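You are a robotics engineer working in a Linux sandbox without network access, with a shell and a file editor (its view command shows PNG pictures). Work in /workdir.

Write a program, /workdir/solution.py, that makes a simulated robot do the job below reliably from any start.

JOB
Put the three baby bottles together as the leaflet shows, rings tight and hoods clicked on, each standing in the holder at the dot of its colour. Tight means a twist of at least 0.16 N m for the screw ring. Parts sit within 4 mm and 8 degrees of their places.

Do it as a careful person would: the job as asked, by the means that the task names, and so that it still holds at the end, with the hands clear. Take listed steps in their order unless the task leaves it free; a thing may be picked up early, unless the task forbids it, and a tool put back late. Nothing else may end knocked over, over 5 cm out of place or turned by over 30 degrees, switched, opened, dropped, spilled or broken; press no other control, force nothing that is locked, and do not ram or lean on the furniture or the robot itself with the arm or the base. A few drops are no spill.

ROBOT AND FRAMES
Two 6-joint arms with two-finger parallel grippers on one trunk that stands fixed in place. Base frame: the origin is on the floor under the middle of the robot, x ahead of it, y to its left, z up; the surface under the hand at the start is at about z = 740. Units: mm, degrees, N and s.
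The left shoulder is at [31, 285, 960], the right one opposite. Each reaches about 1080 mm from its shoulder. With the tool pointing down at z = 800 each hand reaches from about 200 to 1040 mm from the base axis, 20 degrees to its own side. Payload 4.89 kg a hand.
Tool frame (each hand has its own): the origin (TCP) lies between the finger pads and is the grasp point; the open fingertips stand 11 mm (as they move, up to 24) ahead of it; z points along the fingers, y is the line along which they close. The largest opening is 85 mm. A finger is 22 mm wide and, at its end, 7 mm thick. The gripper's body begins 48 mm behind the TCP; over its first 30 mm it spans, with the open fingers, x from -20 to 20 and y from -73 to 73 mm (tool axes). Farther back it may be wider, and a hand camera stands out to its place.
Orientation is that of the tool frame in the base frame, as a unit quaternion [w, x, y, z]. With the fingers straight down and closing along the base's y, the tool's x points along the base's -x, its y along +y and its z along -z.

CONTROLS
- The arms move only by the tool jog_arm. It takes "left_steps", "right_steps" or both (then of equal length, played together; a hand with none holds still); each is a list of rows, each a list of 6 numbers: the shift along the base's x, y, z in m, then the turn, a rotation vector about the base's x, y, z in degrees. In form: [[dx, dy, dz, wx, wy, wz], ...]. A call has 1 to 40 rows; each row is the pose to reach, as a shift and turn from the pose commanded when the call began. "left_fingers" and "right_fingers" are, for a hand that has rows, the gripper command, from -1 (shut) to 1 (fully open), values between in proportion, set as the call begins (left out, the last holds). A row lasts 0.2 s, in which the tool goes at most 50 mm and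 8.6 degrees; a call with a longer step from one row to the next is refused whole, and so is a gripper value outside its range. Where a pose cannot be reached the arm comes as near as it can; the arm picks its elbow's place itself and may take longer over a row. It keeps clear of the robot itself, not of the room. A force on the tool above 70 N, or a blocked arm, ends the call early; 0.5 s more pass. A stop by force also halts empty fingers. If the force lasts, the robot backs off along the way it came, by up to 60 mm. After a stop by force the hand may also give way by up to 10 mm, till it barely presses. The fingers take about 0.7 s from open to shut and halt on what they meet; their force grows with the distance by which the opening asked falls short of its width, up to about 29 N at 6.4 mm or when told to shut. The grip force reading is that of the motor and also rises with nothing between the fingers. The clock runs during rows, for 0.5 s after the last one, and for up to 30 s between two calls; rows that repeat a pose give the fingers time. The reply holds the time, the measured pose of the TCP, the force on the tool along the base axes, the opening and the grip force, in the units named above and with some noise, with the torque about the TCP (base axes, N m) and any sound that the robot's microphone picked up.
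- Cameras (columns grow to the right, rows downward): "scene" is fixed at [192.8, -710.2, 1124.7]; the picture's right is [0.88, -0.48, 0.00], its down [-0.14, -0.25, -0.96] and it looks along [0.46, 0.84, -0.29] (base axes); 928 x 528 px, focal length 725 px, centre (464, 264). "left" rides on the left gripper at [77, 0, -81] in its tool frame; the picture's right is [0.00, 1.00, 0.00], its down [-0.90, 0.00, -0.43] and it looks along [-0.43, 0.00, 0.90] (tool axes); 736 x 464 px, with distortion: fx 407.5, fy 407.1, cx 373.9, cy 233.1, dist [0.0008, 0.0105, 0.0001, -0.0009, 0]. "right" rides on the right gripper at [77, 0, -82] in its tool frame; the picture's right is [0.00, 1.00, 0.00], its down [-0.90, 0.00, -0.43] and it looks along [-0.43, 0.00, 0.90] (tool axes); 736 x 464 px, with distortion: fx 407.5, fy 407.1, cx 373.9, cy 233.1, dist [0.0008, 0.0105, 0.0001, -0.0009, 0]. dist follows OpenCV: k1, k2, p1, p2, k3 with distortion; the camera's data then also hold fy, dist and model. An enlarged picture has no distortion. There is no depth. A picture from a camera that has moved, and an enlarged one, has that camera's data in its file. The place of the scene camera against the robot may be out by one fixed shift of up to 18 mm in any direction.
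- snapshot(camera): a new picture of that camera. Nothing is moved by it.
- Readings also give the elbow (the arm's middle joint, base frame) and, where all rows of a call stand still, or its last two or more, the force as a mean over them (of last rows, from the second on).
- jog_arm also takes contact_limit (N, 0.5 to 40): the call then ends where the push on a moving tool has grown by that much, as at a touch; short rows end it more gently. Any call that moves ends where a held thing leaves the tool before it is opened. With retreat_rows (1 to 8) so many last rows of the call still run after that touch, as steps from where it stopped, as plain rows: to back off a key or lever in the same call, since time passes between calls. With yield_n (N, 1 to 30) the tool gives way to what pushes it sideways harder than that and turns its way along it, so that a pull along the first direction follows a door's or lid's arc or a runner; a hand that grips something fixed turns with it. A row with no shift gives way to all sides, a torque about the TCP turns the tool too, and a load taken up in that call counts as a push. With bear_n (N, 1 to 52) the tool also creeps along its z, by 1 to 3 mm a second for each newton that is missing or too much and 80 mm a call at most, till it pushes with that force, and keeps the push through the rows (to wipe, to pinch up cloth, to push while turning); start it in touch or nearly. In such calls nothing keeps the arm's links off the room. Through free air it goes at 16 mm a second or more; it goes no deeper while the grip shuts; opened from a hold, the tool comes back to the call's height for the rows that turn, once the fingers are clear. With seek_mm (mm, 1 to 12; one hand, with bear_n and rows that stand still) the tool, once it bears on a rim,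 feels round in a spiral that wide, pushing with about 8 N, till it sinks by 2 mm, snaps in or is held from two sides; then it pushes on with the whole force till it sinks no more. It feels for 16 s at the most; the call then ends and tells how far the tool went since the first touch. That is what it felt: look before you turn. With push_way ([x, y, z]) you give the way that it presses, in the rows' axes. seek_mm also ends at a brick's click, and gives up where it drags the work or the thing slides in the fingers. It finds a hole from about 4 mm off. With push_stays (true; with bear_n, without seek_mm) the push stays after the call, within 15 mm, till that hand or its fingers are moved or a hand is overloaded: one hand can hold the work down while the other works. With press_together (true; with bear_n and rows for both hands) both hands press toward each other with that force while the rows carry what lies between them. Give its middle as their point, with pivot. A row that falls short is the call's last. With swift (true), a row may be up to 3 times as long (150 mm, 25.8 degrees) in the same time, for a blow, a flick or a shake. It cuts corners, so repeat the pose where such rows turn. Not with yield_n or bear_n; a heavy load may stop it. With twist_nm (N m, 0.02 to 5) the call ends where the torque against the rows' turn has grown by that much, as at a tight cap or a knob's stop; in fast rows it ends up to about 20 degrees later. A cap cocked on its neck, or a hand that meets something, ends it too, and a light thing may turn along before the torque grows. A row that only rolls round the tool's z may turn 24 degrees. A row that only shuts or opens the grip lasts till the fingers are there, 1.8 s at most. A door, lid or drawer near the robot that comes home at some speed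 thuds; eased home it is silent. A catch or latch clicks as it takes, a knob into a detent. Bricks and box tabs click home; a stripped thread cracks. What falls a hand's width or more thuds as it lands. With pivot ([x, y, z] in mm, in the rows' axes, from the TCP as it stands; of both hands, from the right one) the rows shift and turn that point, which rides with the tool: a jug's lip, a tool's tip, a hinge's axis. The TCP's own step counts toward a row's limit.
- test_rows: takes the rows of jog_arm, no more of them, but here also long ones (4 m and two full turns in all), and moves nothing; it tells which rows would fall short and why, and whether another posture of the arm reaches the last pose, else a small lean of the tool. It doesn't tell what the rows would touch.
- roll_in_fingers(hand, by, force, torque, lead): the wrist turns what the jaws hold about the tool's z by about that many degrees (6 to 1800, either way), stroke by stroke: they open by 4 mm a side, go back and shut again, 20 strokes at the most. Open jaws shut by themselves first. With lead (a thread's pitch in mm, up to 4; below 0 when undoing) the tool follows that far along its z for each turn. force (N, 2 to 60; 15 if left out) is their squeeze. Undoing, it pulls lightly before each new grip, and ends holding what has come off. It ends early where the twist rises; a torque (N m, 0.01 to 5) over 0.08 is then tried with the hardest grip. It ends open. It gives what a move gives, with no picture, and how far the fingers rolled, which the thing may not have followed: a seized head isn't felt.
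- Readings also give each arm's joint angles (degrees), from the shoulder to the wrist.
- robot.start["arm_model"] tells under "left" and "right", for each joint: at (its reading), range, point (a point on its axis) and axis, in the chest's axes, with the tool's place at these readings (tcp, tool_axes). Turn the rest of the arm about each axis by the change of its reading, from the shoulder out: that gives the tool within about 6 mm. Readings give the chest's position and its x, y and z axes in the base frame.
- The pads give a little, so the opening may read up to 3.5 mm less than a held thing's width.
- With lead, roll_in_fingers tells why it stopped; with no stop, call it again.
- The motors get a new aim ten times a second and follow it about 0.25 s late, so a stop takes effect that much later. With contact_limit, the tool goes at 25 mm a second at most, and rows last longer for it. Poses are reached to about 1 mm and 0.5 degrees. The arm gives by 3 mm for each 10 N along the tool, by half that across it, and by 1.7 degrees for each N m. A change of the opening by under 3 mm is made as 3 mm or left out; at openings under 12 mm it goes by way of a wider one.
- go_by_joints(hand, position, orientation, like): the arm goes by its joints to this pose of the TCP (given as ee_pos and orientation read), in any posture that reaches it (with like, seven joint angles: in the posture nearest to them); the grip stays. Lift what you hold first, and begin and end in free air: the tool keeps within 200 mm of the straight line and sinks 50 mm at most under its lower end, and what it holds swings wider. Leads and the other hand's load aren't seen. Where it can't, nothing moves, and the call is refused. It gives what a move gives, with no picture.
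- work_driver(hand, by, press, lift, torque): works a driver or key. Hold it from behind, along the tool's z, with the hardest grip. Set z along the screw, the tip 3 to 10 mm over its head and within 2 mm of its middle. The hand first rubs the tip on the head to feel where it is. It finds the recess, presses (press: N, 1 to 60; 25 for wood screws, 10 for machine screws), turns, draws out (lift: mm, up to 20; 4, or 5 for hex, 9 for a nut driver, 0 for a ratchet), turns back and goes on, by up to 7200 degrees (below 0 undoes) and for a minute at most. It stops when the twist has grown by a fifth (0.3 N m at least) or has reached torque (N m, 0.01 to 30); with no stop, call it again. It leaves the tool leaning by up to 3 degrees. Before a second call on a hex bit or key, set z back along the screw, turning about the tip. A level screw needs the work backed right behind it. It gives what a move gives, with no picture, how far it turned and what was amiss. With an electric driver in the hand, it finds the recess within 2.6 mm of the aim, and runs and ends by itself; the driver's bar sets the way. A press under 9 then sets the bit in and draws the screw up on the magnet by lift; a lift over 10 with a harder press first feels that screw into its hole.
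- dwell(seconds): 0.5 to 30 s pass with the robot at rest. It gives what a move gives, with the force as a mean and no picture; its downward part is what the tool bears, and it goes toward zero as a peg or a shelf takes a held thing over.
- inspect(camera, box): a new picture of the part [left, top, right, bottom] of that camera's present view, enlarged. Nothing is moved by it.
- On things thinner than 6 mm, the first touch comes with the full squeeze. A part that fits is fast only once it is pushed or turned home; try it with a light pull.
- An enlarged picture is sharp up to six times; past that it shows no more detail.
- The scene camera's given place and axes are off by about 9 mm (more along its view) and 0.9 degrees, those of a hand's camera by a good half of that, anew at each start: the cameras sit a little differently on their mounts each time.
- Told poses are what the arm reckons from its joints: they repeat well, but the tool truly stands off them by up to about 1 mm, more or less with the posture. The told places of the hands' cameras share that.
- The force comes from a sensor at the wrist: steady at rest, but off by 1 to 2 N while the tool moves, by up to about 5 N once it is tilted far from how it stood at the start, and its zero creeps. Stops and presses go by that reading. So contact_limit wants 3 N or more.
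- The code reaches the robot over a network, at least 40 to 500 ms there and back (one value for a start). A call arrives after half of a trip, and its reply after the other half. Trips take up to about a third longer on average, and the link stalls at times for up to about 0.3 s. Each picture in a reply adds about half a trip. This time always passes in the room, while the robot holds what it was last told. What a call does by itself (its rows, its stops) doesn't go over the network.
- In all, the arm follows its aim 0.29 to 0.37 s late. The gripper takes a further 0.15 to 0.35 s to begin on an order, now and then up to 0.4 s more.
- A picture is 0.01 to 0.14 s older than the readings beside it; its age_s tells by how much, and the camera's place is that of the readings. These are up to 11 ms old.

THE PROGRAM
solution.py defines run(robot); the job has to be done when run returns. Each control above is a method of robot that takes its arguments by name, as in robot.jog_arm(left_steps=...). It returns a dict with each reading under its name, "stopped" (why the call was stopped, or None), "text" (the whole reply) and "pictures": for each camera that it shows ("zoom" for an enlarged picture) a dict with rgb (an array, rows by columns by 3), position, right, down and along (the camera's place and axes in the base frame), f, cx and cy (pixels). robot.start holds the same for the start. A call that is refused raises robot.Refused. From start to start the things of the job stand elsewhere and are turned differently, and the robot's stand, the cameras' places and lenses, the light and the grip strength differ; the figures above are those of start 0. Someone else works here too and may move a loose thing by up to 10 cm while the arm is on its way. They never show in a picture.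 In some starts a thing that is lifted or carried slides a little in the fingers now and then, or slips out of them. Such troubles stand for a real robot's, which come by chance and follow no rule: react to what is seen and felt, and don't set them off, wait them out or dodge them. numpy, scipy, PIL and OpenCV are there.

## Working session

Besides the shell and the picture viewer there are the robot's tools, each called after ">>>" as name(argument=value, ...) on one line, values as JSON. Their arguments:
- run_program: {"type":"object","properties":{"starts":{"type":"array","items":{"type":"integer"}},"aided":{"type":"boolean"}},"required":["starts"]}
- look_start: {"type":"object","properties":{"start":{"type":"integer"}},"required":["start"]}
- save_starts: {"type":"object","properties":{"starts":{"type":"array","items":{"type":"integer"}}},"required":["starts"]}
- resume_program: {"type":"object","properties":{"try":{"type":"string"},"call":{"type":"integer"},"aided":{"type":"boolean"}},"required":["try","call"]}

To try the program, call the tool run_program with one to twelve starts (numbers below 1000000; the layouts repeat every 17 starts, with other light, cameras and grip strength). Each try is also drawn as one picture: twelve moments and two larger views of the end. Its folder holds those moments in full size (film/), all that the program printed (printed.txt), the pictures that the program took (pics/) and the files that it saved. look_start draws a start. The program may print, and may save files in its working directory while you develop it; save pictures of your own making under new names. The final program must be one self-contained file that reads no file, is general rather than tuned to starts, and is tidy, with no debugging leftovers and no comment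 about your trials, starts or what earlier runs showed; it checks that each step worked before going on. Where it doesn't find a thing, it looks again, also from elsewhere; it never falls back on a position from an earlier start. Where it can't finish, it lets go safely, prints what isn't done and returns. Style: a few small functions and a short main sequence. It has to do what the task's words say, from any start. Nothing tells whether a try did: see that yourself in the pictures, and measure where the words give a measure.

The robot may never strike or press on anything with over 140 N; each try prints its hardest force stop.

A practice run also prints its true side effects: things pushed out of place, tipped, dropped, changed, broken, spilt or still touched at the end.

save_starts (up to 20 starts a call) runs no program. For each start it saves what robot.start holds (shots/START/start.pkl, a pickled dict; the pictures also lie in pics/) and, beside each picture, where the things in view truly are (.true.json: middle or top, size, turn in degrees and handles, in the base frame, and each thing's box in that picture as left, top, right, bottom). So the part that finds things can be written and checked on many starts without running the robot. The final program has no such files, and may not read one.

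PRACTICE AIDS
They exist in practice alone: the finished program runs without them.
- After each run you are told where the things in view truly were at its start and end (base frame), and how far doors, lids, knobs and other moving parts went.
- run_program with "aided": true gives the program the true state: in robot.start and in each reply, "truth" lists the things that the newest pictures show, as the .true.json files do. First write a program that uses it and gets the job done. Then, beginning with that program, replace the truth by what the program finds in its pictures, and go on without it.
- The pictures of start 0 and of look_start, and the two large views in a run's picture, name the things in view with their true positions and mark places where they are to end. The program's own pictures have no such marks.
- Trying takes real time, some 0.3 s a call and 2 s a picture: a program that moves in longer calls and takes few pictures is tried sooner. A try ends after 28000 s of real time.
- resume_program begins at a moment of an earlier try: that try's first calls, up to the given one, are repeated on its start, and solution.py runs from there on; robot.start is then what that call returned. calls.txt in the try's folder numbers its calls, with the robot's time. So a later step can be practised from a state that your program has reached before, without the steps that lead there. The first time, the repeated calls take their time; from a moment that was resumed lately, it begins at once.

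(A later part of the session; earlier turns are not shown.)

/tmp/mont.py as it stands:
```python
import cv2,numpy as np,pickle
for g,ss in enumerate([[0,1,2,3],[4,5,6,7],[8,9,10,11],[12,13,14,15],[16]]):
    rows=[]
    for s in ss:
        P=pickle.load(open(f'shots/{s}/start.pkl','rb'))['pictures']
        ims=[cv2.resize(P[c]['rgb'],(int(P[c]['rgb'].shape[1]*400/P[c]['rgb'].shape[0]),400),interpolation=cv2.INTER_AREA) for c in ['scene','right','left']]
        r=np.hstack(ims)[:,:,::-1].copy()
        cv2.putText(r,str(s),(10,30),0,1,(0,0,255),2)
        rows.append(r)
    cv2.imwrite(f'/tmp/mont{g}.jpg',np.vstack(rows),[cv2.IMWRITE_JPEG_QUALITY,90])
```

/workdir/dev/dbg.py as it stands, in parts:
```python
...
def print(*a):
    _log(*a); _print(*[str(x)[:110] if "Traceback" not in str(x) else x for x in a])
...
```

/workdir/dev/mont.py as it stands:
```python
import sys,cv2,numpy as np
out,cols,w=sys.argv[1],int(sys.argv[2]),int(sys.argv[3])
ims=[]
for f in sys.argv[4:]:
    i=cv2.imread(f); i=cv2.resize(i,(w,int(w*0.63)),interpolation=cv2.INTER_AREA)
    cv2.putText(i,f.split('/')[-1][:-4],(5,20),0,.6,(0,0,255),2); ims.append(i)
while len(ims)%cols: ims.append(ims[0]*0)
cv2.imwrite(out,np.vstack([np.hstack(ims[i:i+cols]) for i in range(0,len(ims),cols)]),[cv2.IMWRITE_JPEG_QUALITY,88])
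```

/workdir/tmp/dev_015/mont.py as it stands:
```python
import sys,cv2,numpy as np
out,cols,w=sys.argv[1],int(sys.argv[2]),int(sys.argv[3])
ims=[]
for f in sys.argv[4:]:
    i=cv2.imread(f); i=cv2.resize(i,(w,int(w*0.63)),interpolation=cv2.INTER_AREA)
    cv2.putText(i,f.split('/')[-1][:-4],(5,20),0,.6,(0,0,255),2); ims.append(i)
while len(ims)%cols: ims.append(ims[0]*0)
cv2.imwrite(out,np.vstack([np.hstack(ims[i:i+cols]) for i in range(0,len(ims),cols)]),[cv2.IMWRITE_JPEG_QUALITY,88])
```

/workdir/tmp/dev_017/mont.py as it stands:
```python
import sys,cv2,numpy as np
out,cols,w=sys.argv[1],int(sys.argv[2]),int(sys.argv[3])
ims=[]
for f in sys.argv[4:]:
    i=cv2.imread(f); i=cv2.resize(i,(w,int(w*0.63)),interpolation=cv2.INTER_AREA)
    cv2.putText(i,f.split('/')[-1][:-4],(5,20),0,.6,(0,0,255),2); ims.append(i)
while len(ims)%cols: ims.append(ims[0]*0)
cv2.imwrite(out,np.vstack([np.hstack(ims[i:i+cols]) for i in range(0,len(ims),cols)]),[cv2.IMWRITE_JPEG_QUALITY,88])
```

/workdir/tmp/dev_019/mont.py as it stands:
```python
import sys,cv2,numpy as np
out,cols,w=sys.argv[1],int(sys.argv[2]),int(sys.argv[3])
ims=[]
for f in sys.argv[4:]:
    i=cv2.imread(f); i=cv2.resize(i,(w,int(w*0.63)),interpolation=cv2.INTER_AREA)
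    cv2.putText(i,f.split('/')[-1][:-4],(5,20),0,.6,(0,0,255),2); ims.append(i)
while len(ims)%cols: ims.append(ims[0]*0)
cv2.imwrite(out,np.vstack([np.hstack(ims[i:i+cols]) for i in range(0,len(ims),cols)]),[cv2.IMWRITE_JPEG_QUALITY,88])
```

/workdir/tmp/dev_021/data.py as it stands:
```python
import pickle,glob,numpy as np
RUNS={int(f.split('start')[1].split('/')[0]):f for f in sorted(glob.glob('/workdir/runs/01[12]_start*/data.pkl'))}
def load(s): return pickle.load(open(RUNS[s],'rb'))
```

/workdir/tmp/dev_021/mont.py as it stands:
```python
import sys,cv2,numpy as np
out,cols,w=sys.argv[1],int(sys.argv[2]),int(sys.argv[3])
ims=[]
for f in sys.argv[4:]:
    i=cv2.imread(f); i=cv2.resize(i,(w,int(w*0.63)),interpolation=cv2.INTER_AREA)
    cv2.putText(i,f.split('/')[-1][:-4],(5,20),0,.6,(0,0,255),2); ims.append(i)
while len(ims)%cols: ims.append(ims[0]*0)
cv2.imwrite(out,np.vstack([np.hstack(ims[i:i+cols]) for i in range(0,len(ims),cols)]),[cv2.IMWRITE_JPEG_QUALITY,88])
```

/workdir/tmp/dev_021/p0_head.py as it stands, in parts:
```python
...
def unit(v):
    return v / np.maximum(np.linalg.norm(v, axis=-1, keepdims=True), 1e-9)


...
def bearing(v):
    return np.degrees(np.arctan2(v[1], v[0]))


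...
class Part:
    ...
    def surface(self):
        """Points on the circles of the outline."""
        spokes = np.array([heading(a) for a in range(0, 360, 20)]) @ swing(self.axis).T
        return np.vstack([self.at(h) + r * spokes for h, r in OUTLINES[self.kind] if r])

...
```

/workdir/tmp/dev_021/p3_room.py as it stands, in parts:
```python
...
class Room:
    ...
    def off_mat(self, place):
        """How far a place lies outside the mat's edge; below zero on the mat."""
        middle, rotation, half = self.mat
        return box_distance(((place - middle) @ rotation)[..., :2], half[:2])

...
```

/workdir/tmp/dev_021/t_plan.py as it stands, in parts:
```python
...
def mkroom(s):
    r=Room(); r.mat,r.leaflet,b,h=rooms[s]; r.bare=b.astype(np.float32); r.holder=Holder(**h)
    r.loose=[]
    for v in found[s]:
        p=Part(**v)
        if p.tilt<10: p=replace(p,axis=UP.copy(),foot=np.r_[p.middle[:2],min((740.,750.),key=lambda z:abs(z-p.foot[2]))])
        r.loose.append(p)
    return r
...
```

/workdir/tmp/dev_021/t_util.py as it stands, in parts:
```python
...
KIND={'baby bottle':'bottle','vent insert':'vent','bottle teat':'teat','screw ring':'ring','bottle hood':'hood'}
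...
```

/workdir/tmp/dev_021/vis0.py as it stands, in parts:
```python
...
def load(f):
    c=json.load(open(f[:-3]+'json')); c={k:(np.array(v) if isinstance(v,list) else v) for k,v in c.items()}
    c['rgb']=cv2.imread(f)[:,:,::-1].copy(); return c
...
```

```bash
cd /workdir; cat dev/t_plan.py dev/t_runs.py dev/t_util.py dev/dbg.py dev/ed.py; ls shots | head -30; ls shots/16 shots/16/pics
```

```text
exec(open('/workdir/dev/t_util.py').read())
import pickle
found=pickle.load(open('/workdir/tmp/found.pkl','rb')); rooms=pickle.load(open('/workdir/tmp/room.pkl','rb'))
def mkroom(s):
    r=Room(); r.mat,r.leaflet,b,h=rooms[s]; r.bare=b.astype(np.float32); r.holder=Holder(**h)
    r.loose=[]
    for v in found[s]:
        p=Part(**v)
        if p.tilt<10: p=replace(p,axis=UP.copy(),foot=np.r_[p.middle[:2],min((740.,750.),key=lambda z:abs(z-p.foot[2]))])
        r.loose.append(p)
    return r
def g(x): return '%s lean%d h%g op%d m%.0f tilt%.0f'%(x.hand[0],x.grip.lean,x.grip.height,x.opening,x.merit,angle_between(x.pose.rotation[:,2],-UP)) if x.grip else '%s m%.0f'%(x.hand[0],x.merit)
if __name__=='__main__':
  for s in map(int,sys.argv[1:]):
    room=mkroom(s); print('== start',s,'holder',room.holder.dot,'%.0f'%room.holder.back,room.holder.order)
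    for kind in SEATS:
        for colour in COLOURS:
            t0=time.process_time()
            part=min([p for p in room.loose if (p.kind,p.colour)==(kind,OWN_COLOUR.get(kind,colour))],key=lambda p: p.tilt + np.linalg.norm(p.foot - room.holder.cup_of(colour)) / 10)
            txt='%-13s %s t%2.0f '%(part,part.foot.round(),part.tilt)
            for k in range(4):
                plan=part.tilt==0 and plan_fitting(room,part,colour)
                if plan: txt+=' | fit '+g(plan[0])+' -> m%.0f'%plan[1].merit; break
                mv=plan_move(room,part,lambda p:plan_fitting(room,p,colour))
                if not mv: txt+=' | NO PLAN'; break
                txt+=' | move '+g(mv[0])+' -> %s t%.0f m%.0f'%(mv[2].foot.round(),mv[2].tilt,mv[1].merit)
                room.loose.remove(part); part=settled(mv[2]); room.loose.append(part)
            room.loose.remove(part); room.built[colour].append(kind)
            if kind=='ring':
                pl=list(plan_screwing(room,colour)); pf=[p for p in pl if clearance(room,p[0].hand,way_to(p[0].pose),68)>3]
                txt+=' | screw %d/%d'%(len(pf),len(pl))+(' best %s'%g(max(pf or pl,key=lambda p:p[0].merit)[0]._replace(grip=None)) if pl else '')
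            print(txt,'%.1fs'%(time.process_time()-t0))
exec(open('/workdir/dev/t_util.py').read())
import re,os
CAMAX=np.array([[0,1,0],[-.9026,0,-.4305],[-.4305,0,.9026]])
def runpics(run):
    calls=[int(l.split()[0]) for l in open(f'/workdir/runs/{run}/calls.txt') if 'inspect' in l or 'snapshot' in l]
    fs=sorted([f for f in glob.glob(f'/workdir/runs/{run}/pics/*.png') if not os.path.basename(f).startswith('000')],key=lambda f:int(os.path.basename(f).split('_')[0]))
    return dict(zip(calls,fs))
def mounts(run):
    t=open(f'/workdir/runs/{run}/log.txt' if os.path.exists(f'/workdir/runs/{run}/log.txt') else f'/workdir/runs/{run}/printed.txt').read()
    m=re.findall(r'mount (\w+) (\[.*?\]) white (\[.*?\])',t)
    if m: return {h:(np.array(eval(a)),np.array(eval(b))/100) for h,a,b in m}
    m=re.findall(r'mount \[(.*?)\] white \[(.*?)\]',t)
    return {h:(np.array(a.split(),float),np.array(b.split(),float)/100) for h,(a,b) in zip(('right','left'),m)}
def runview(run,call,hand):
    pic=filepic(runpics(run)[call]); R=np.array([pic['right'],pic['down'],pic['along']]).T@CAMAX
    return View(pic,Pose(pic['position']-R@CAMERA,R),*mounts(run)[hand])
import sys,time; sys.path.insert(0,'/workdir/dev')
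import glob
for f in sorted(glob.glob('/workdir/dev/p[0-9]_*.py')): exec(compile(open(f).read(),f,'exec'))
import data
np.set_printoptions(precision=2, suppress=True, linewidth=200)
KIND={'baby bottle':'bottle','vent insert':'vent','bottle teat':'teat','screw ring':'ring','bottle hood':'hood'}
def draw(img,view,part,col=(0,255,0),scale=1,off=(0,0)):
    P,N,o=contour(part,view.position)
    for (u,v),oo in zip(view.project(P),o):
        cv2.circle(img,(int(((u-off[0]+.5)*scale-.5)*16),int(((v-off[1]+.5)*scale-.5)*16)),16,col if oo else (255,0,0),-1,cv2.LINE_AA,4)
def crop(view,part,size=300,k=1.35,others=()):
    u,v=view.project(part.middle); r=part.size*k*view.focal[0]/((part.middle-view.position)@view.axes[2])
    s=size/2/r
    rgb=np.ascontiguousarray(view.told['rgb'][:,:,::-1])
    if 'dist' in view.told: rgb=cv2.undistort(rgb,np.vstack([np.c_[np.diag(view.focal),view.centre],[0,0,1]]),np.array(view.told['dist'],float))
    M=np.array([[s,0,-(u-r)*s+.5*s-.5],[0,s,-(v-r)*s+.5*s-.5]])
    im=cv2.warpAffine(rgb,M,(size,size),flags=cv2.INTER_CUBIC)
    for p in others: draw(im,view,p,(0,0,255),s,(u-r,v-r))
    draw(im,view,part,(0,255,0),s,(u-r,v-r)); return im
def label(im,t): cv2.putText(im,t,(3,13),0,.42,(0,0,0),3); cv2.putText(im,t,(3,13),0,.42,(255,255,255),1); return im
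def sheet(tiles,cols,f='/workdir/tmp/a.jpg'):
    tiles=list(tiles)
    while len(tiles)%cols: tiles.append(tiles[0]*0)
    cv2.imwrite(f,np.vstack([np.hstack(tiles[i:i+cols]) for i in range(0,len(tiles),cols)]),[1,90])
def filepic(f):
    import json
    c=json.load(open(f[:-3]+'json')); c={k:(np.array(v) if isinstance(v,list) else v) for k,v in c.items()}
    c['rgb']=cv2.imread(f)[:,:,::-1].copy(); return c


# ================= DEV ONLY
import time as _t, functools as _f, traceback as _tb
np.set_printoptions(precision=1, suppress=True, linewidth=200)
_S = {"n": 0, "truth": [], "clock": 0, "depth": 0, "pic": 0}
_KIND = {'baby bottle': 'bottle', 'vent insert': 'vent', 'bottle teat': 'teat', 'screw ring': 'ring', 'bottle hood': 'hood', 'bottle holder': 'holder'}
def _log(*a):
    with open("log.txt", "a") as f: _print("%4d %6.1f %s" % (_S["n"], _S["clock"], " " * _S["depth"]), *a, file=f)
_print = print
def print(*a):
    _log(*a); _print(*[str(x)[:110] if "Traceback" not in str(x) else x for x in a])
def _true(part):
    c = [t for t in _S["truth"] if _KIND.get(t["name"]) == part.kind]
    if not c: return ""
    t = min(c, key=lambda t: np.linalg.norm(np.array(t["centre"]) - part.middle))
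    return " [err %s true tilt %s]" % (part.middle - t["centre"], t["tilt"])
def _d(x):
    if isinstance(x, Part): return "<%s %s t%.0f s%.2f%s>" % (x, x.foot, x.tilt, x.score, _true(x))
    if isinstance(x, Grasp): return "<%s h%g lean%g op%g m%.0f tilt%.0f>" % (x.hand, x.grip.height, x.grip.lean, x.opening, x.merit, angle_between(x.pose.rotation[:, 2], -UP))
    if isinstance(x, Arm): return x.hand
    if isinstance(x, Pose): return "P%s" % x.position
    if isinstance(x, Holder): return "H%s %.2f" % (x.cup_of(x.order[1]), x.back)
    if isinstance(x, (Cell, Room, View)) or callable(x): return ""
    if isinstance(x, list) and x and isinstance(x[0], tuple) and not hasattr(x[0], "_fields"): return ""
    if isinstance(x, (tuple, list)): return "(" + " ".join(map(_d, x))[:700] + ")"
    if isinstance(x, float): return "%.2f" % x
    return str(x)
def _wrap(name, head=True, after=None):
    f = globals()[name]
    @_f.wraps(f)
    def g(*a, **k):
        if head: _log(name, *map(_d, a))
        _S["depth"] += 1; t0 = _t.process_time()
        try: r = f(*a, **k)
        except Trouble as e:
            _log("!!", name, e); raise
        finally: _S["depth"] -= 1
        if head == 0 and after: pass
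        elif r is not None or not head: _log("=", name, _d(r), "cpu %.1f" % (_t.process_time() - t0) if _t.process_time() - t0 > 2 else "")
        if after: after(r, *a, **k)
        return r
    globals()[name] = g
_call = Cell.call
def _c(self, control, **k):
    r = _call(self, control, **k); _S["n"] += 1; _S["clock"] = r.get("clock", _S["clock"])
    if r.get("truth"):
        _S["truth"] = r["truth"]["things"] if isinstance(r["truth"], dict) else r["truth"]
    extra = [l[:150] for l in r["text"].splitlines() if l.startswith("heard") or "fell short" in l or "slid" in l]
    if r["stopped"] or extra:
        h = "left" if "left_steps" in k else "right"
        _log("  *", (r["stopped"] or "")[:110], extra, np.array(r.get(h + "_ee_pos", 0)), "F", np.array(r.get(h + "_ft_force", 0)))
    return r
Cell.call = _c
def _crop(view, parts, size=260):
    part = parts[0]; u, v = view.project(part.middle); r = part.size * 1.6 * view.focal[0] / ((part.middle - view.position) @ view.axes[2]); s = size / 2 / r
    rgb = np.ascontiguousarray(view.told['rgb'][:, :, ::-1])
    if 'dist' in view.told: rgb = cv2.undistort(rgb, np.vstack([np.c_[np.diag(view.focal), view.centre], [0, 0, 1]]), np.array(view.told['dist'], float))
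    im = cv2.warpAffine(rgb, np.array([[s, 0, -(u - r) * s + .5 * s - .5], [0, s, -(v - r) * s + .5 * s - .5]]), (size, size), flags=cv2.INTER_CUBIC)
    for p, col in zip(parts, ((0, 0, 255), (0, 255, 0))):
        if p is not None:
            for a, b in view.project(contour(p, view.position)[0]):
                cv2.circle(im, (int(((a - u + r + .5) * s - .5) * 16), int(((b - v + r + .5) * s - .5) * 16)), 12, col, -1, cv2.LINE_AA, 4)
    return im
def _save(tag, view, parts):
    _S["pic"] += 1; im = _crop(view, parts); t = "%d %s" % (_S["n"], tag)
    cv2.putText(im, t, (3, 13), 0, .45, (0, 0, 0), 3); cv2.putText(im, t, (3, 13), 0, .45, (255, 255, 255), 1)
    cv2.imwrite("fit_%04d_%03d_%s.jpg" % (_S["n"], _S["pic"], tag.split()[0]), im)
def _refind(r, part, view, within, motions=SHIFTS[:2], snug=0):
    tries = [part, fit(part, [view], motions, (6, 4))]
    seen = snuggest([fit(start, [view], motions, (2.5, 1.5, 1, 1), sharp=True) for start in tries], [view], 1)[0]
    _log("  seen", _d(seen), "snug %.2f" % snugness(seen, [view]), "shift", seen.foot - part.foot, "REJECT" if r is None else "")
    _save("refind %.2f/%.2f%s" % (seen.score, snugness(seen, [view]), " NO" if r is None else ""), view, [part, seen])
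def _study(r, part, views):
    _log("  study", _d(r), "snug %.2f" % snugness(r, views))
    for v in views: _save("study %.2f/%.2f" % (r.score, snugness(r, views)), v, [part, r])
def _survey(r, cell):
    _log(_d(cell.room.holder), [t["centre"] for t in _S["truth"] if "holder" in t["name"]], "leaflet", cell.room.leaflet[0])
    for p in cell.room.loose: _log("   ", _d(p))
    _log("built", cell.room.built)
_fing = Arm.fingers
def _fi(self, gap):
    _fing(self, gap)
    if gap < 30: _log("  fingers", self.hand, gap, "->", self.reading("finger_gap"), self.reading("finger_force"), "F", self.reading("ft_force"))
Arm.fingers = _fi
_app = Arm.approach
def _ap(self, goal, *a, **k):
    r = _app(self, goal, *a, **k); _log("  approach", self.hand, goal.position, "short", _d(r if r is None else float(r)), "off", self.pose.position - goal.position, "F", self.reading("ft_force")); return r
Arm.approach = _ap
for _n in "do_step clear_hands put_away take put_down examine lower_soft lower_rigid check_bottle look_at_seat make_room_to_screw steady_bottle press_hood plan_move".split(): _wrap(_n)
for _n in ["stroke_ring"]: _wrap(_n, False)
_wrap("shift_of", False, _refind); _wrap("study", False, _study); _wrap("survey", True, _survey)
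_wrap("sight_holder", False, lambda r, room, view: _log("   ", _d(room.holder), "dots", len(dots_near(room.holder, view, 10))))
_wrap("calibrate", True, lambda r, cell, hand, *a, **k: _log("   mount", hand, np.round(cell.arms[hand].mount, 2).tolist(), "white", np.round(cell.arms[hand].white * 100, 2).tolist(), len(cell.arms[hand].sightings), _d(cell.room.holder)) )
PATIENCE = 4
_run = run
def run(robot):
    try: _run(robot)
    except Exception: print(_tb.format_exc())
    _log("END cpu %.0f" % _t.process_time())
def sub(f,a,b):
    f='/workdir/dev/'+f if '/' not in f else f
    s=open(f).read(); assert s.count(a)==1,(f,a,s.count(a)); open(f,'w').write(s.replace(a,b))
def func(f,name,new):
    """replace top-level def/class `name` (or method 'Class.name') by new text"""
    import re
    f='/workdir/dev/'+f; s=open(f).read()
    if '.' in name:
        c,n=name.split('.'); i0=s.index('class '+c); m=re.compile(r'^    def %s\(.*?(?=^    (def|@)|^\S|\Z)'%n,re.S|re.M).search(s,i0)
    else: m=re.search(r'^(def|class) %s\b.*?(?=^[^\s)]|\Z)'%name,s,re.S|re.M)
    old=m.group(0); tail=old[len(old.rstrip('\n')):]
    open(f,'w').write(s[:m.start()]+(new.strip('\n')+tail if new.strip() else '')+s[m.end():])
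0
1
10
11
12
13
14
15
16
2
3
4
5
6
7
8
9
shots/16:
pics
start.pkl

shots/16/pics:
000_left.json
000_left.png
000_left.true.json
000_right.json
000_right.png
000_right.true.json
000_scene.json
000_scene.png
000_scene.true.json
```

```bash
cd /workdir; cat > tmp/nb.py <<'E'
exec(open('/workdir/dev/t_plan.py').read().split("if __name__")[0])
import json
for s in range(17):
    room=mkroom(s); mid,rot,half=room.mat
    th={}
    for f in glob.glob(f'/workdir/shots/{s}/pics/*.true.json'):
        j=json.load(open(f)); j=j['things'] if isinstance(j,dict) else j
        for t in j:
            if t['name'] not in KIND and 'holder' not in t['name']: th[t['name']]=t
    ys=[p.surface()[:,1] for p in room.loose]
    print(s,'mat',mid[:2].round(),half[:2].round(),'ang %.0f'%bearing(rot[:,0]),'leaf',room.leaflet[0][:2].round(),'holder',room.holder.dot[:2].round(),'parts y %.0f..%.0f'%(min(map(min,ys)),max(map(max,ys))), 'off %.0f'%max(room.off_mat(p.surface()).max() for p in room.loose))
    for n,t in th.items(): print('     ',n,t.get('centre'),t.get('size'))
E
python3 tmp/nb.py 2>&1 | head -90
```

```text
0 mat [644.  90.] [152. 347.] ang 0 leaf [828. 108.] holder [591.  89.] parts y -285..470 off 160
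Traceback (most recent call last):
  File "/workdir/tmp/nb.py", line 4, in <module>
    room=mkroom(s); mid,rot,half=room.mat
  File "<string>", line 5, in mkroom
KeyError: 1
```

```bash
cd /workdir; python3 dev/mont.py tmp/m.jpg 3 620 shots/{0,2,4,7,11,16}/pics/000_scene.png; ls runs/023_start152 | head -5; grep -n -i "spout" -r runs/023_start152/*.txt | head
```

```text
calls.txt
film
film.png
fit_0111_001_study.jpg
fit_0111_002_study.jpg
```

```bash
cd /workdir; sed -i 's/for s in range(17):/for s in sorted(rooms):/' tmp/nb.py; python3 tmp/nb.py 2>&1 | head -60; python3 - <<'E'
import json
j=json.load(open('/workdir/shots/16/pics/000_scene.true.json'))
j=j['things'] if isinstance(j,dict) else j
for t in j: print(t['name'],t.get('centre'),t.get('size'))
E
```

```text
0 mat [644.  90.] [152. 347.] ang 0 leaf [828. 108.] holder [591.  89.] parts y -285..470 off 160
5 mat [693. 139.] [346. 152.] ang 90 leaf [886. 141.] holder [641. 139.] parts y -240..506 off 156
6 mat [643.  90.] [151. 346.] ang 0 leaf [835.  89.] holder [590.  90.] parts y -233..471 off 35
13 mat [743. 131.] [346. 151.] ang 90 leaf [931. 153.] holder [692. 132.] parts y -191..628 off 155
19 mat [643. 141.] [152. 347.] ang 0 leaf [837. 144.] holder [592. 141.] parts y -234..513 off 30
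20 mat [697. 123.] [152. 348.] ang 1 leaf [891. 201.] holder [737.  75.] parts y -227..497 off 165
24 mat [691. 139.] [346. 152.] ang 89 leaf [891. 131.] holder [640. 141.] parts y -218..496 off 176
26 mat [641. 148.] [346. 151.] ang 89 leaf [836. 146.] holder [589. 148.] parts y -228..514 off 34
28 mat [693. 140.] [151. 346.] ang 0 leaf [887. 142.] holder [711. 105.] parts y -240..468 off 34
29 mat [691. 138.] [151. 346.] ang 1 leaf [884. 141.] holder [639. 137.] parts y -348..509 off 144
bottle holder [626.0, 90.0, 767.0] [262.0, 96.0, 34.0]
baby bottle [773.0, -86.0, 805.0] [52.0, 52.0, 110.0]
vent insert [491.0, 357.0, 760.0] [34.0, 34.0, 20.0]
bottle teat [523.0, 93.0, 768.0] [34.0, 34.0, 36.0]
baby bottle [893.0, 442.0, 766.0] [52.0, 52.0, 110.0]
vent insert [475.0, 278.0, 750.0] [34.0, 34.0, 20.0]
bottle teat [526.0, -19.0, 768.0] [34.0, 34.0, 36.0]
baby bottle [795.0, -201.0, 805.0] [52.0, 52.0, 110.0]
vent insert [543.0, 153.0, 760.0] [34.0, 34.0, 20.0]
bottle teat [520.0, -247.0, 768.0] [34.0, 34.0, 36.0]
screw ring [645.0, 290.0, 759.0] [50.0, 50.0, 18.0]
bottle hood [660.0, -86.0, 772.0] [50.0, 50.0, 45.0]
screw ring [612.0, -222.0, 759.0] [50.0, 50.0, 18.0]
bottle hood [786.0, 318.0, 772.0] [50.0, 50.0, 45.0]
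screw ring [671.0, 419.0, 759.0] [50.0, 50.0, 18.0]
bottle hood [722.0, 215.0, 772.0] [50.0, 50.0, 45.0]
```

View /workdir/tmp/m.jpg

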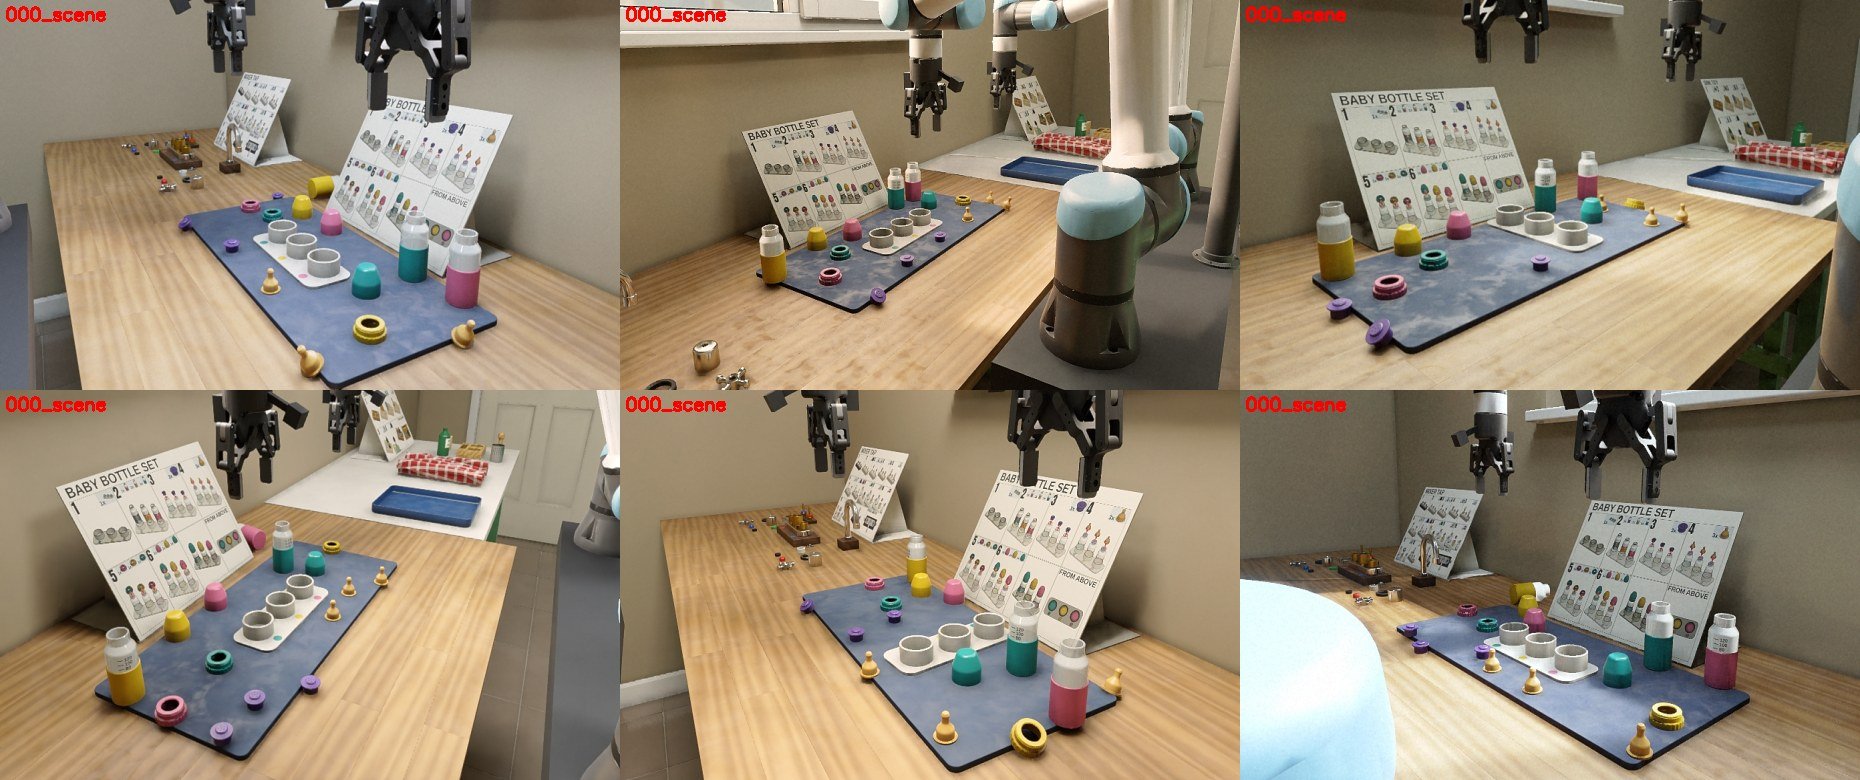

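```bash
cd /workdir; cat > tmp/sp.py <<'E'
exec(open('/workdir/dev/t_util.py').read())
import json,os
run=sys.argv[1]; P=np.array(list(map(float,sys.argv[2:5])))
out=[]
for f in sorted(glob.glob(f'/workdir/runs/{run}/pics/*_left.png')):
    c=json.load(open(f[:-3]+'json')); A=np.array([c['right'],c['down'],c['along']]); l=A@(P-c['position'])
    if l[2]>50:
        u,v=c['cx']+c['f']*l[0]/l[2],c['cy']+c['f']*l[1]/l[2]
        if 20<u<716 and 20<v<444: print(os.path.basename(f),np.round(c['position']),round(u),round(v))
E
for r in 022_start152 023_start152; do echo $r; python3 tmp/sp.py $r 745 680 830; done; grep -n "mat\b\|leaflet" runs/023_start152/log.txt | head -3
```

```text
022_start152
081_left.png [ 436.  450. 1136.] 592 231
085_left.png [ 389.  450. 1167.] 579 388
1067_left.png [ 436.  450. 1135.] 591 234
1070_left.png [ 389.  450. 1166.] 578 391
1090_left.png [ 547.  609. 1151.] 451 206
1164_left.png [ 436.  450. 1135.] 589 230
1167_left.png [ 388.  450. 1167.] 577 386
1186_left.png [ 547.  610. 1151.] 450 203
1347_left.png [ 435.  450. 1136.] 589 232
1350_left.png [ 389.  450. 1167.] 579 389
1369_left.png [ 547.  609. 1152.] 450 204
1666_left.png [ 437.  448. 1135.] 593 231
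1669_left.png [ 391.  448. 1167.] 581 389
1682_left.png [ 549.  608. 1153.] 452 204
173_left.png [ 436.  449. 1136.] 593 232
176_left.png [ 390.  449. 1167.] 581 390
259_left.png [ 437.  450. 1135.] 591 231
263_left.png [ 390.  449. 1166.] 580 388
276_left.png [ 548.  610. 1151.] 450 204
323_left.png [ 437.  450. 1134.] 591 228
326_left.png [ 391.  450. 1166.] 580 387
339_left.png [ 548.  610. 1151.] 450 204
387_left.png [ 438.  450. 1135.] 591 229
390_left.png [ 390.  450. 1166.] 580 385
403_left.png [ 547.  610. 1151.] 450 204
450_left.png [ 437.  450. 1134.] 590 229
453_left.png [ 390.  450. 1166.] 579 386
466_left.png [ 548.  609. 1151.] 449 205
512_left.png [ 438.  450. 1134.] 589 230
515_left.png [ 391.  449. 1167.] 578 388
528_left.png [ 547.  610. 1151.] 450 203
581_left.png [ 437.  450. 1134.] 590 229
584_left.png [ 391.  450. 1166.] 580 388
597_left.png [ 548.  609. 1152.] 449 205
643_left.png [ 438.  450. 1135.] 591 231
646_left.png [ 391.  449. 1166.] 580 388
658_left.png [ 548.  610. 1152.] 449 204
705_left.png [ 437.  450. 1135.] 589 231
708_left.png [ 390.  450. 1166.] 579 389
720_left.png [ 548.  610. 1151.] 450 205
766_left.png [ 437.  450. 1134.] 590 229
769_left.png [ 390.  450. 1166.] 578 386
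782_left.png [ 548.  610. 1151.] 449 203
845_left.png [ 438.  450. 1135.] 590 232
848_left.png [ 390.  450. 1166.] 580 387
861_left.png [ 548.  611. 1152.] 450 205
928_left.png [ 438.  450. 1135.] 590 229
931_left.png [ 391.  450. 1166.] 581 390
944_left.png [ 548.  610. 1151.] 449 205
023_start152
081_left.png [ 436.  450. 1136.] 591 232
085_left.png [ 389.  450. 1167.] 580 390
9:  71   89.7  H[637.5  89.6 756. ] -0.24 [[626.0, 90.0, 767.0]] leaflet [838.  92. 740.]
```

```bash
cd /workdir; python3 - <<'E'
import cv2,numpy as np
a=cv2.imread('runs/022_start152/pics/259_left.png'); b=cv2.imread('runs/022_start152/pics/276_left.png')
def z(im,x0,y0):
    c=cv2.resize(im[y0:y0+250,x0:x0+250],None,fx=3,fy=3,interpolation=cv2.INTER_CUBIC)
    for k in range(0,250,25):
        cv2.putText(c,str(x0+k),(3*k,12),0,.4,(0,0,255),1); cv2.putText(c,str(y0+k),(0,3*k+4),0,.4,(0,0,255),1)
        for j in range(0,250,25): cv2.circle(c,(3*k,3*j),1,(0,0,255),-1)
    return c
cv2.imwrite('tmp/m.jpg',np.hstack([z(a,475,125),z(b,325,75)]))
E
```

```text
(no output)
```

View /workdir/tmp/m.jpg

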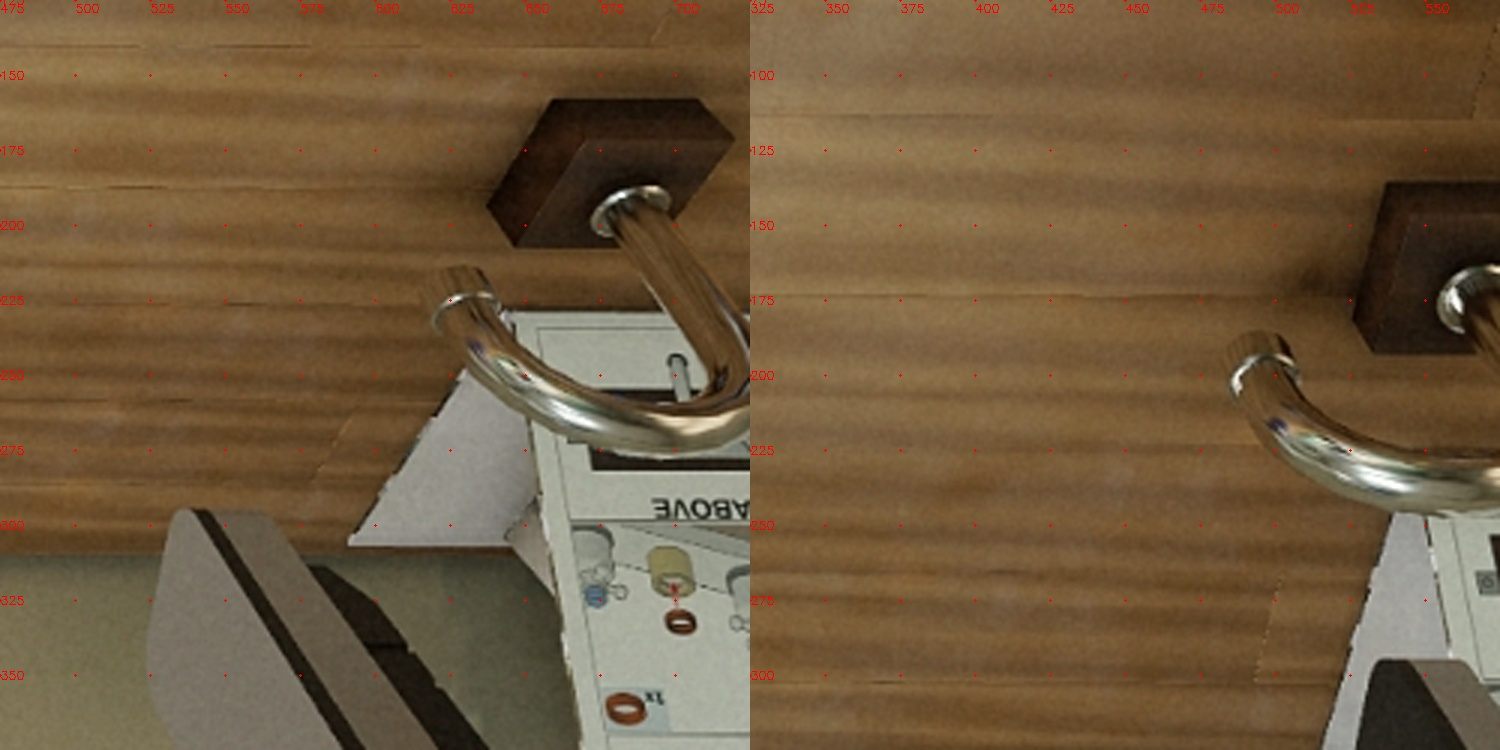

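```bash
cd /workdir; cat > tmp/sp2.py <<'E'
exec(open('/workdir/dev/t_util.py').read())
import json
def ray(f,u,v):
    c=json.load(open(f'/workdir/runs/022_start152/pics/{f}_left.json')); A=np.array([c['right'],c['down'],c['along']])
    return np.array(c['position']),unit(np.array([(u-c['cx'])/c['f'],(v-c['cy'])/c['f'],1])@A)
def tri(*rs):
    M=sum(np.eye(3)-np.outer(d,d) for p,d in rs); b=sum((np.eye(3)-np.outer(d,d))@p for p,d in rs); x=np.linalg.solve(M,b)
    return x,[round(float(np.linalg.norm(np.cross(x-p,d))),1) for p,d in rs]
print('tip collar',tri(ray(259,630,229),ray(276,496,199)))
print('tip end',tri(ray(259,627,217),ray(276,493,189)))
print('arch',tri(ray(259,700,269),ray(276,552,237)))
print('foot',tri(ray(259,685,195),ray(276,569,175)))
print('block corner',tri(ray(259,659,158),ray(276,537,136)))
for name,(u,v) in {'leaflet corner':(645,229),'leaflet back':(591,307)}.items():
    p,d=ray(259,u,v); print(name,p+d*(740-p[2])/d[2])
E
python3 tmp/sp2.py; python3 - <<'E'
import pickle
print(pickle.load(open('/workdir/tmp/room.pkl','rb')).keys())
E
grep -h "leaflet" runs/021_start*/log.txt | awk '{print}' | cut -c1-140 | sort -u -k5 | head -20
```

```text
tip collar (array([740.63, 721.02, 830.02]), [1.3, 1.3])
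tip end (array([737.15, 721.56, 816.22]), [0.4, 0.4])
arch (array([731.25, 749.1 , 896.09]), [2.9, 2.9])
foot (array([747.29, 814.64, 768.24]), [0.1, 0.1])
block corner (array([716.94, 784.15, 737.22]), [0.1, 0.1])
leaflet corner [832.09 820.92 740.  ]
leaflet back [1019.55  818.04  740.  ]
dict_keys([0, 13, 5, 6, 19, 20, 24, 26, 28, 29])
  68   96.6  H[737.6 131.  756. ] -0.39 [[726.0, 132.0, 767.0]] leaflet [932. 151. 740.]
  71  123.0  H[686.7 140.4 756. ] -0.03 [[676.0, 140.0, 767.0]] leaflet [887. 141. 740.]
  71  103.9  H[638.5 140.4 756. ] -0.10 [[626.0, 140.0, 767.0]] leaflet [838. 140. 740.]
 274  455.1  H[638.6 142.3 756. ] -0.22 [[626.0, 142.0, 767.0]] leaflet [838. 140. 740.]
  71   96.7  H[633.  146.4 756. ] -0.51 [[623.0, 147.0, 767.0]] leaflet [835. 144. 740.]
 162  247.5  H[679.5 196.4 756. ] -1.38 [[670.0, 198.0, 767.0]] leaflet [835. 144. 740.]
  71  109.9  H[683.5 138.9 756. ] -1.41 [[673.0, 140.0, 767.0]] leaflet [889. 129. 740.]
 258  477.7  H[683.3 138.7 756. ] -1.43 [[673.0, 140.0, 767.0]] leaflet [889. 129. 740.]
  71  110.8  H[687.7 152.7 756. ] -2.16 [[677.0, 152.0, 767.0]] leaflet [886. 143. 740.]
 513  985.2  H[687.4 153.1 756. ] -2.20 [[678.0, 152.0, 767.0]] leaflet [886. 143. 740.]
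  71  117.8  H[638.4  92.1 756. ] 0.00 [[626.0, 90.0, 767.0]] leaflet [838.  88. 740.]
  71  125.9  H[687.3  40.4 756. ] 0.02 [[676.0, 40.0, 767.0]] leaflet [891.  24. 740.]
  71   94.2  H[629.8  36.3 756. ] 0.98 [[619.0, 35.0, 767.0]] leaflet [835.  67. 740.]
 400  658.9  H[629.9  36.1 756. ] 1.03 [[620.0, 35.0, 767.0]] leaflet [835.  67. 740.]
 270  451.6  H[684.3 135.9 756. ] 1.58 [[675.0, 137.0, 767.0]] leaflet [885. 143. 740.]
  71   95.4  H[684.3 136.3 756. ] 1.60 [[675.0, 137.0, 767.0]] leaflet [885. 143. 740.]
  71  108.5  H[631.4  85.7 756. ] 2.27 [[621.0, 86.0, 767.0]] leaflet [831.  60. 740.]
 378  697.1  H[631.1  85.6 756. ] 2.31 [[622.0, 86.0, 767.0]] leaflet [831.  60. 740.]
 481  898.1  H[631.1  85.5 756. ] 2.36 [[622.0, 86.0, 767.0]] leaflet [831.  60. 740.]
  71   92.2  H[739.4  75.1 756. ] 2.55 [[729.0, 75.0, 767.0]] leaflet [936.  89. 740.]
```

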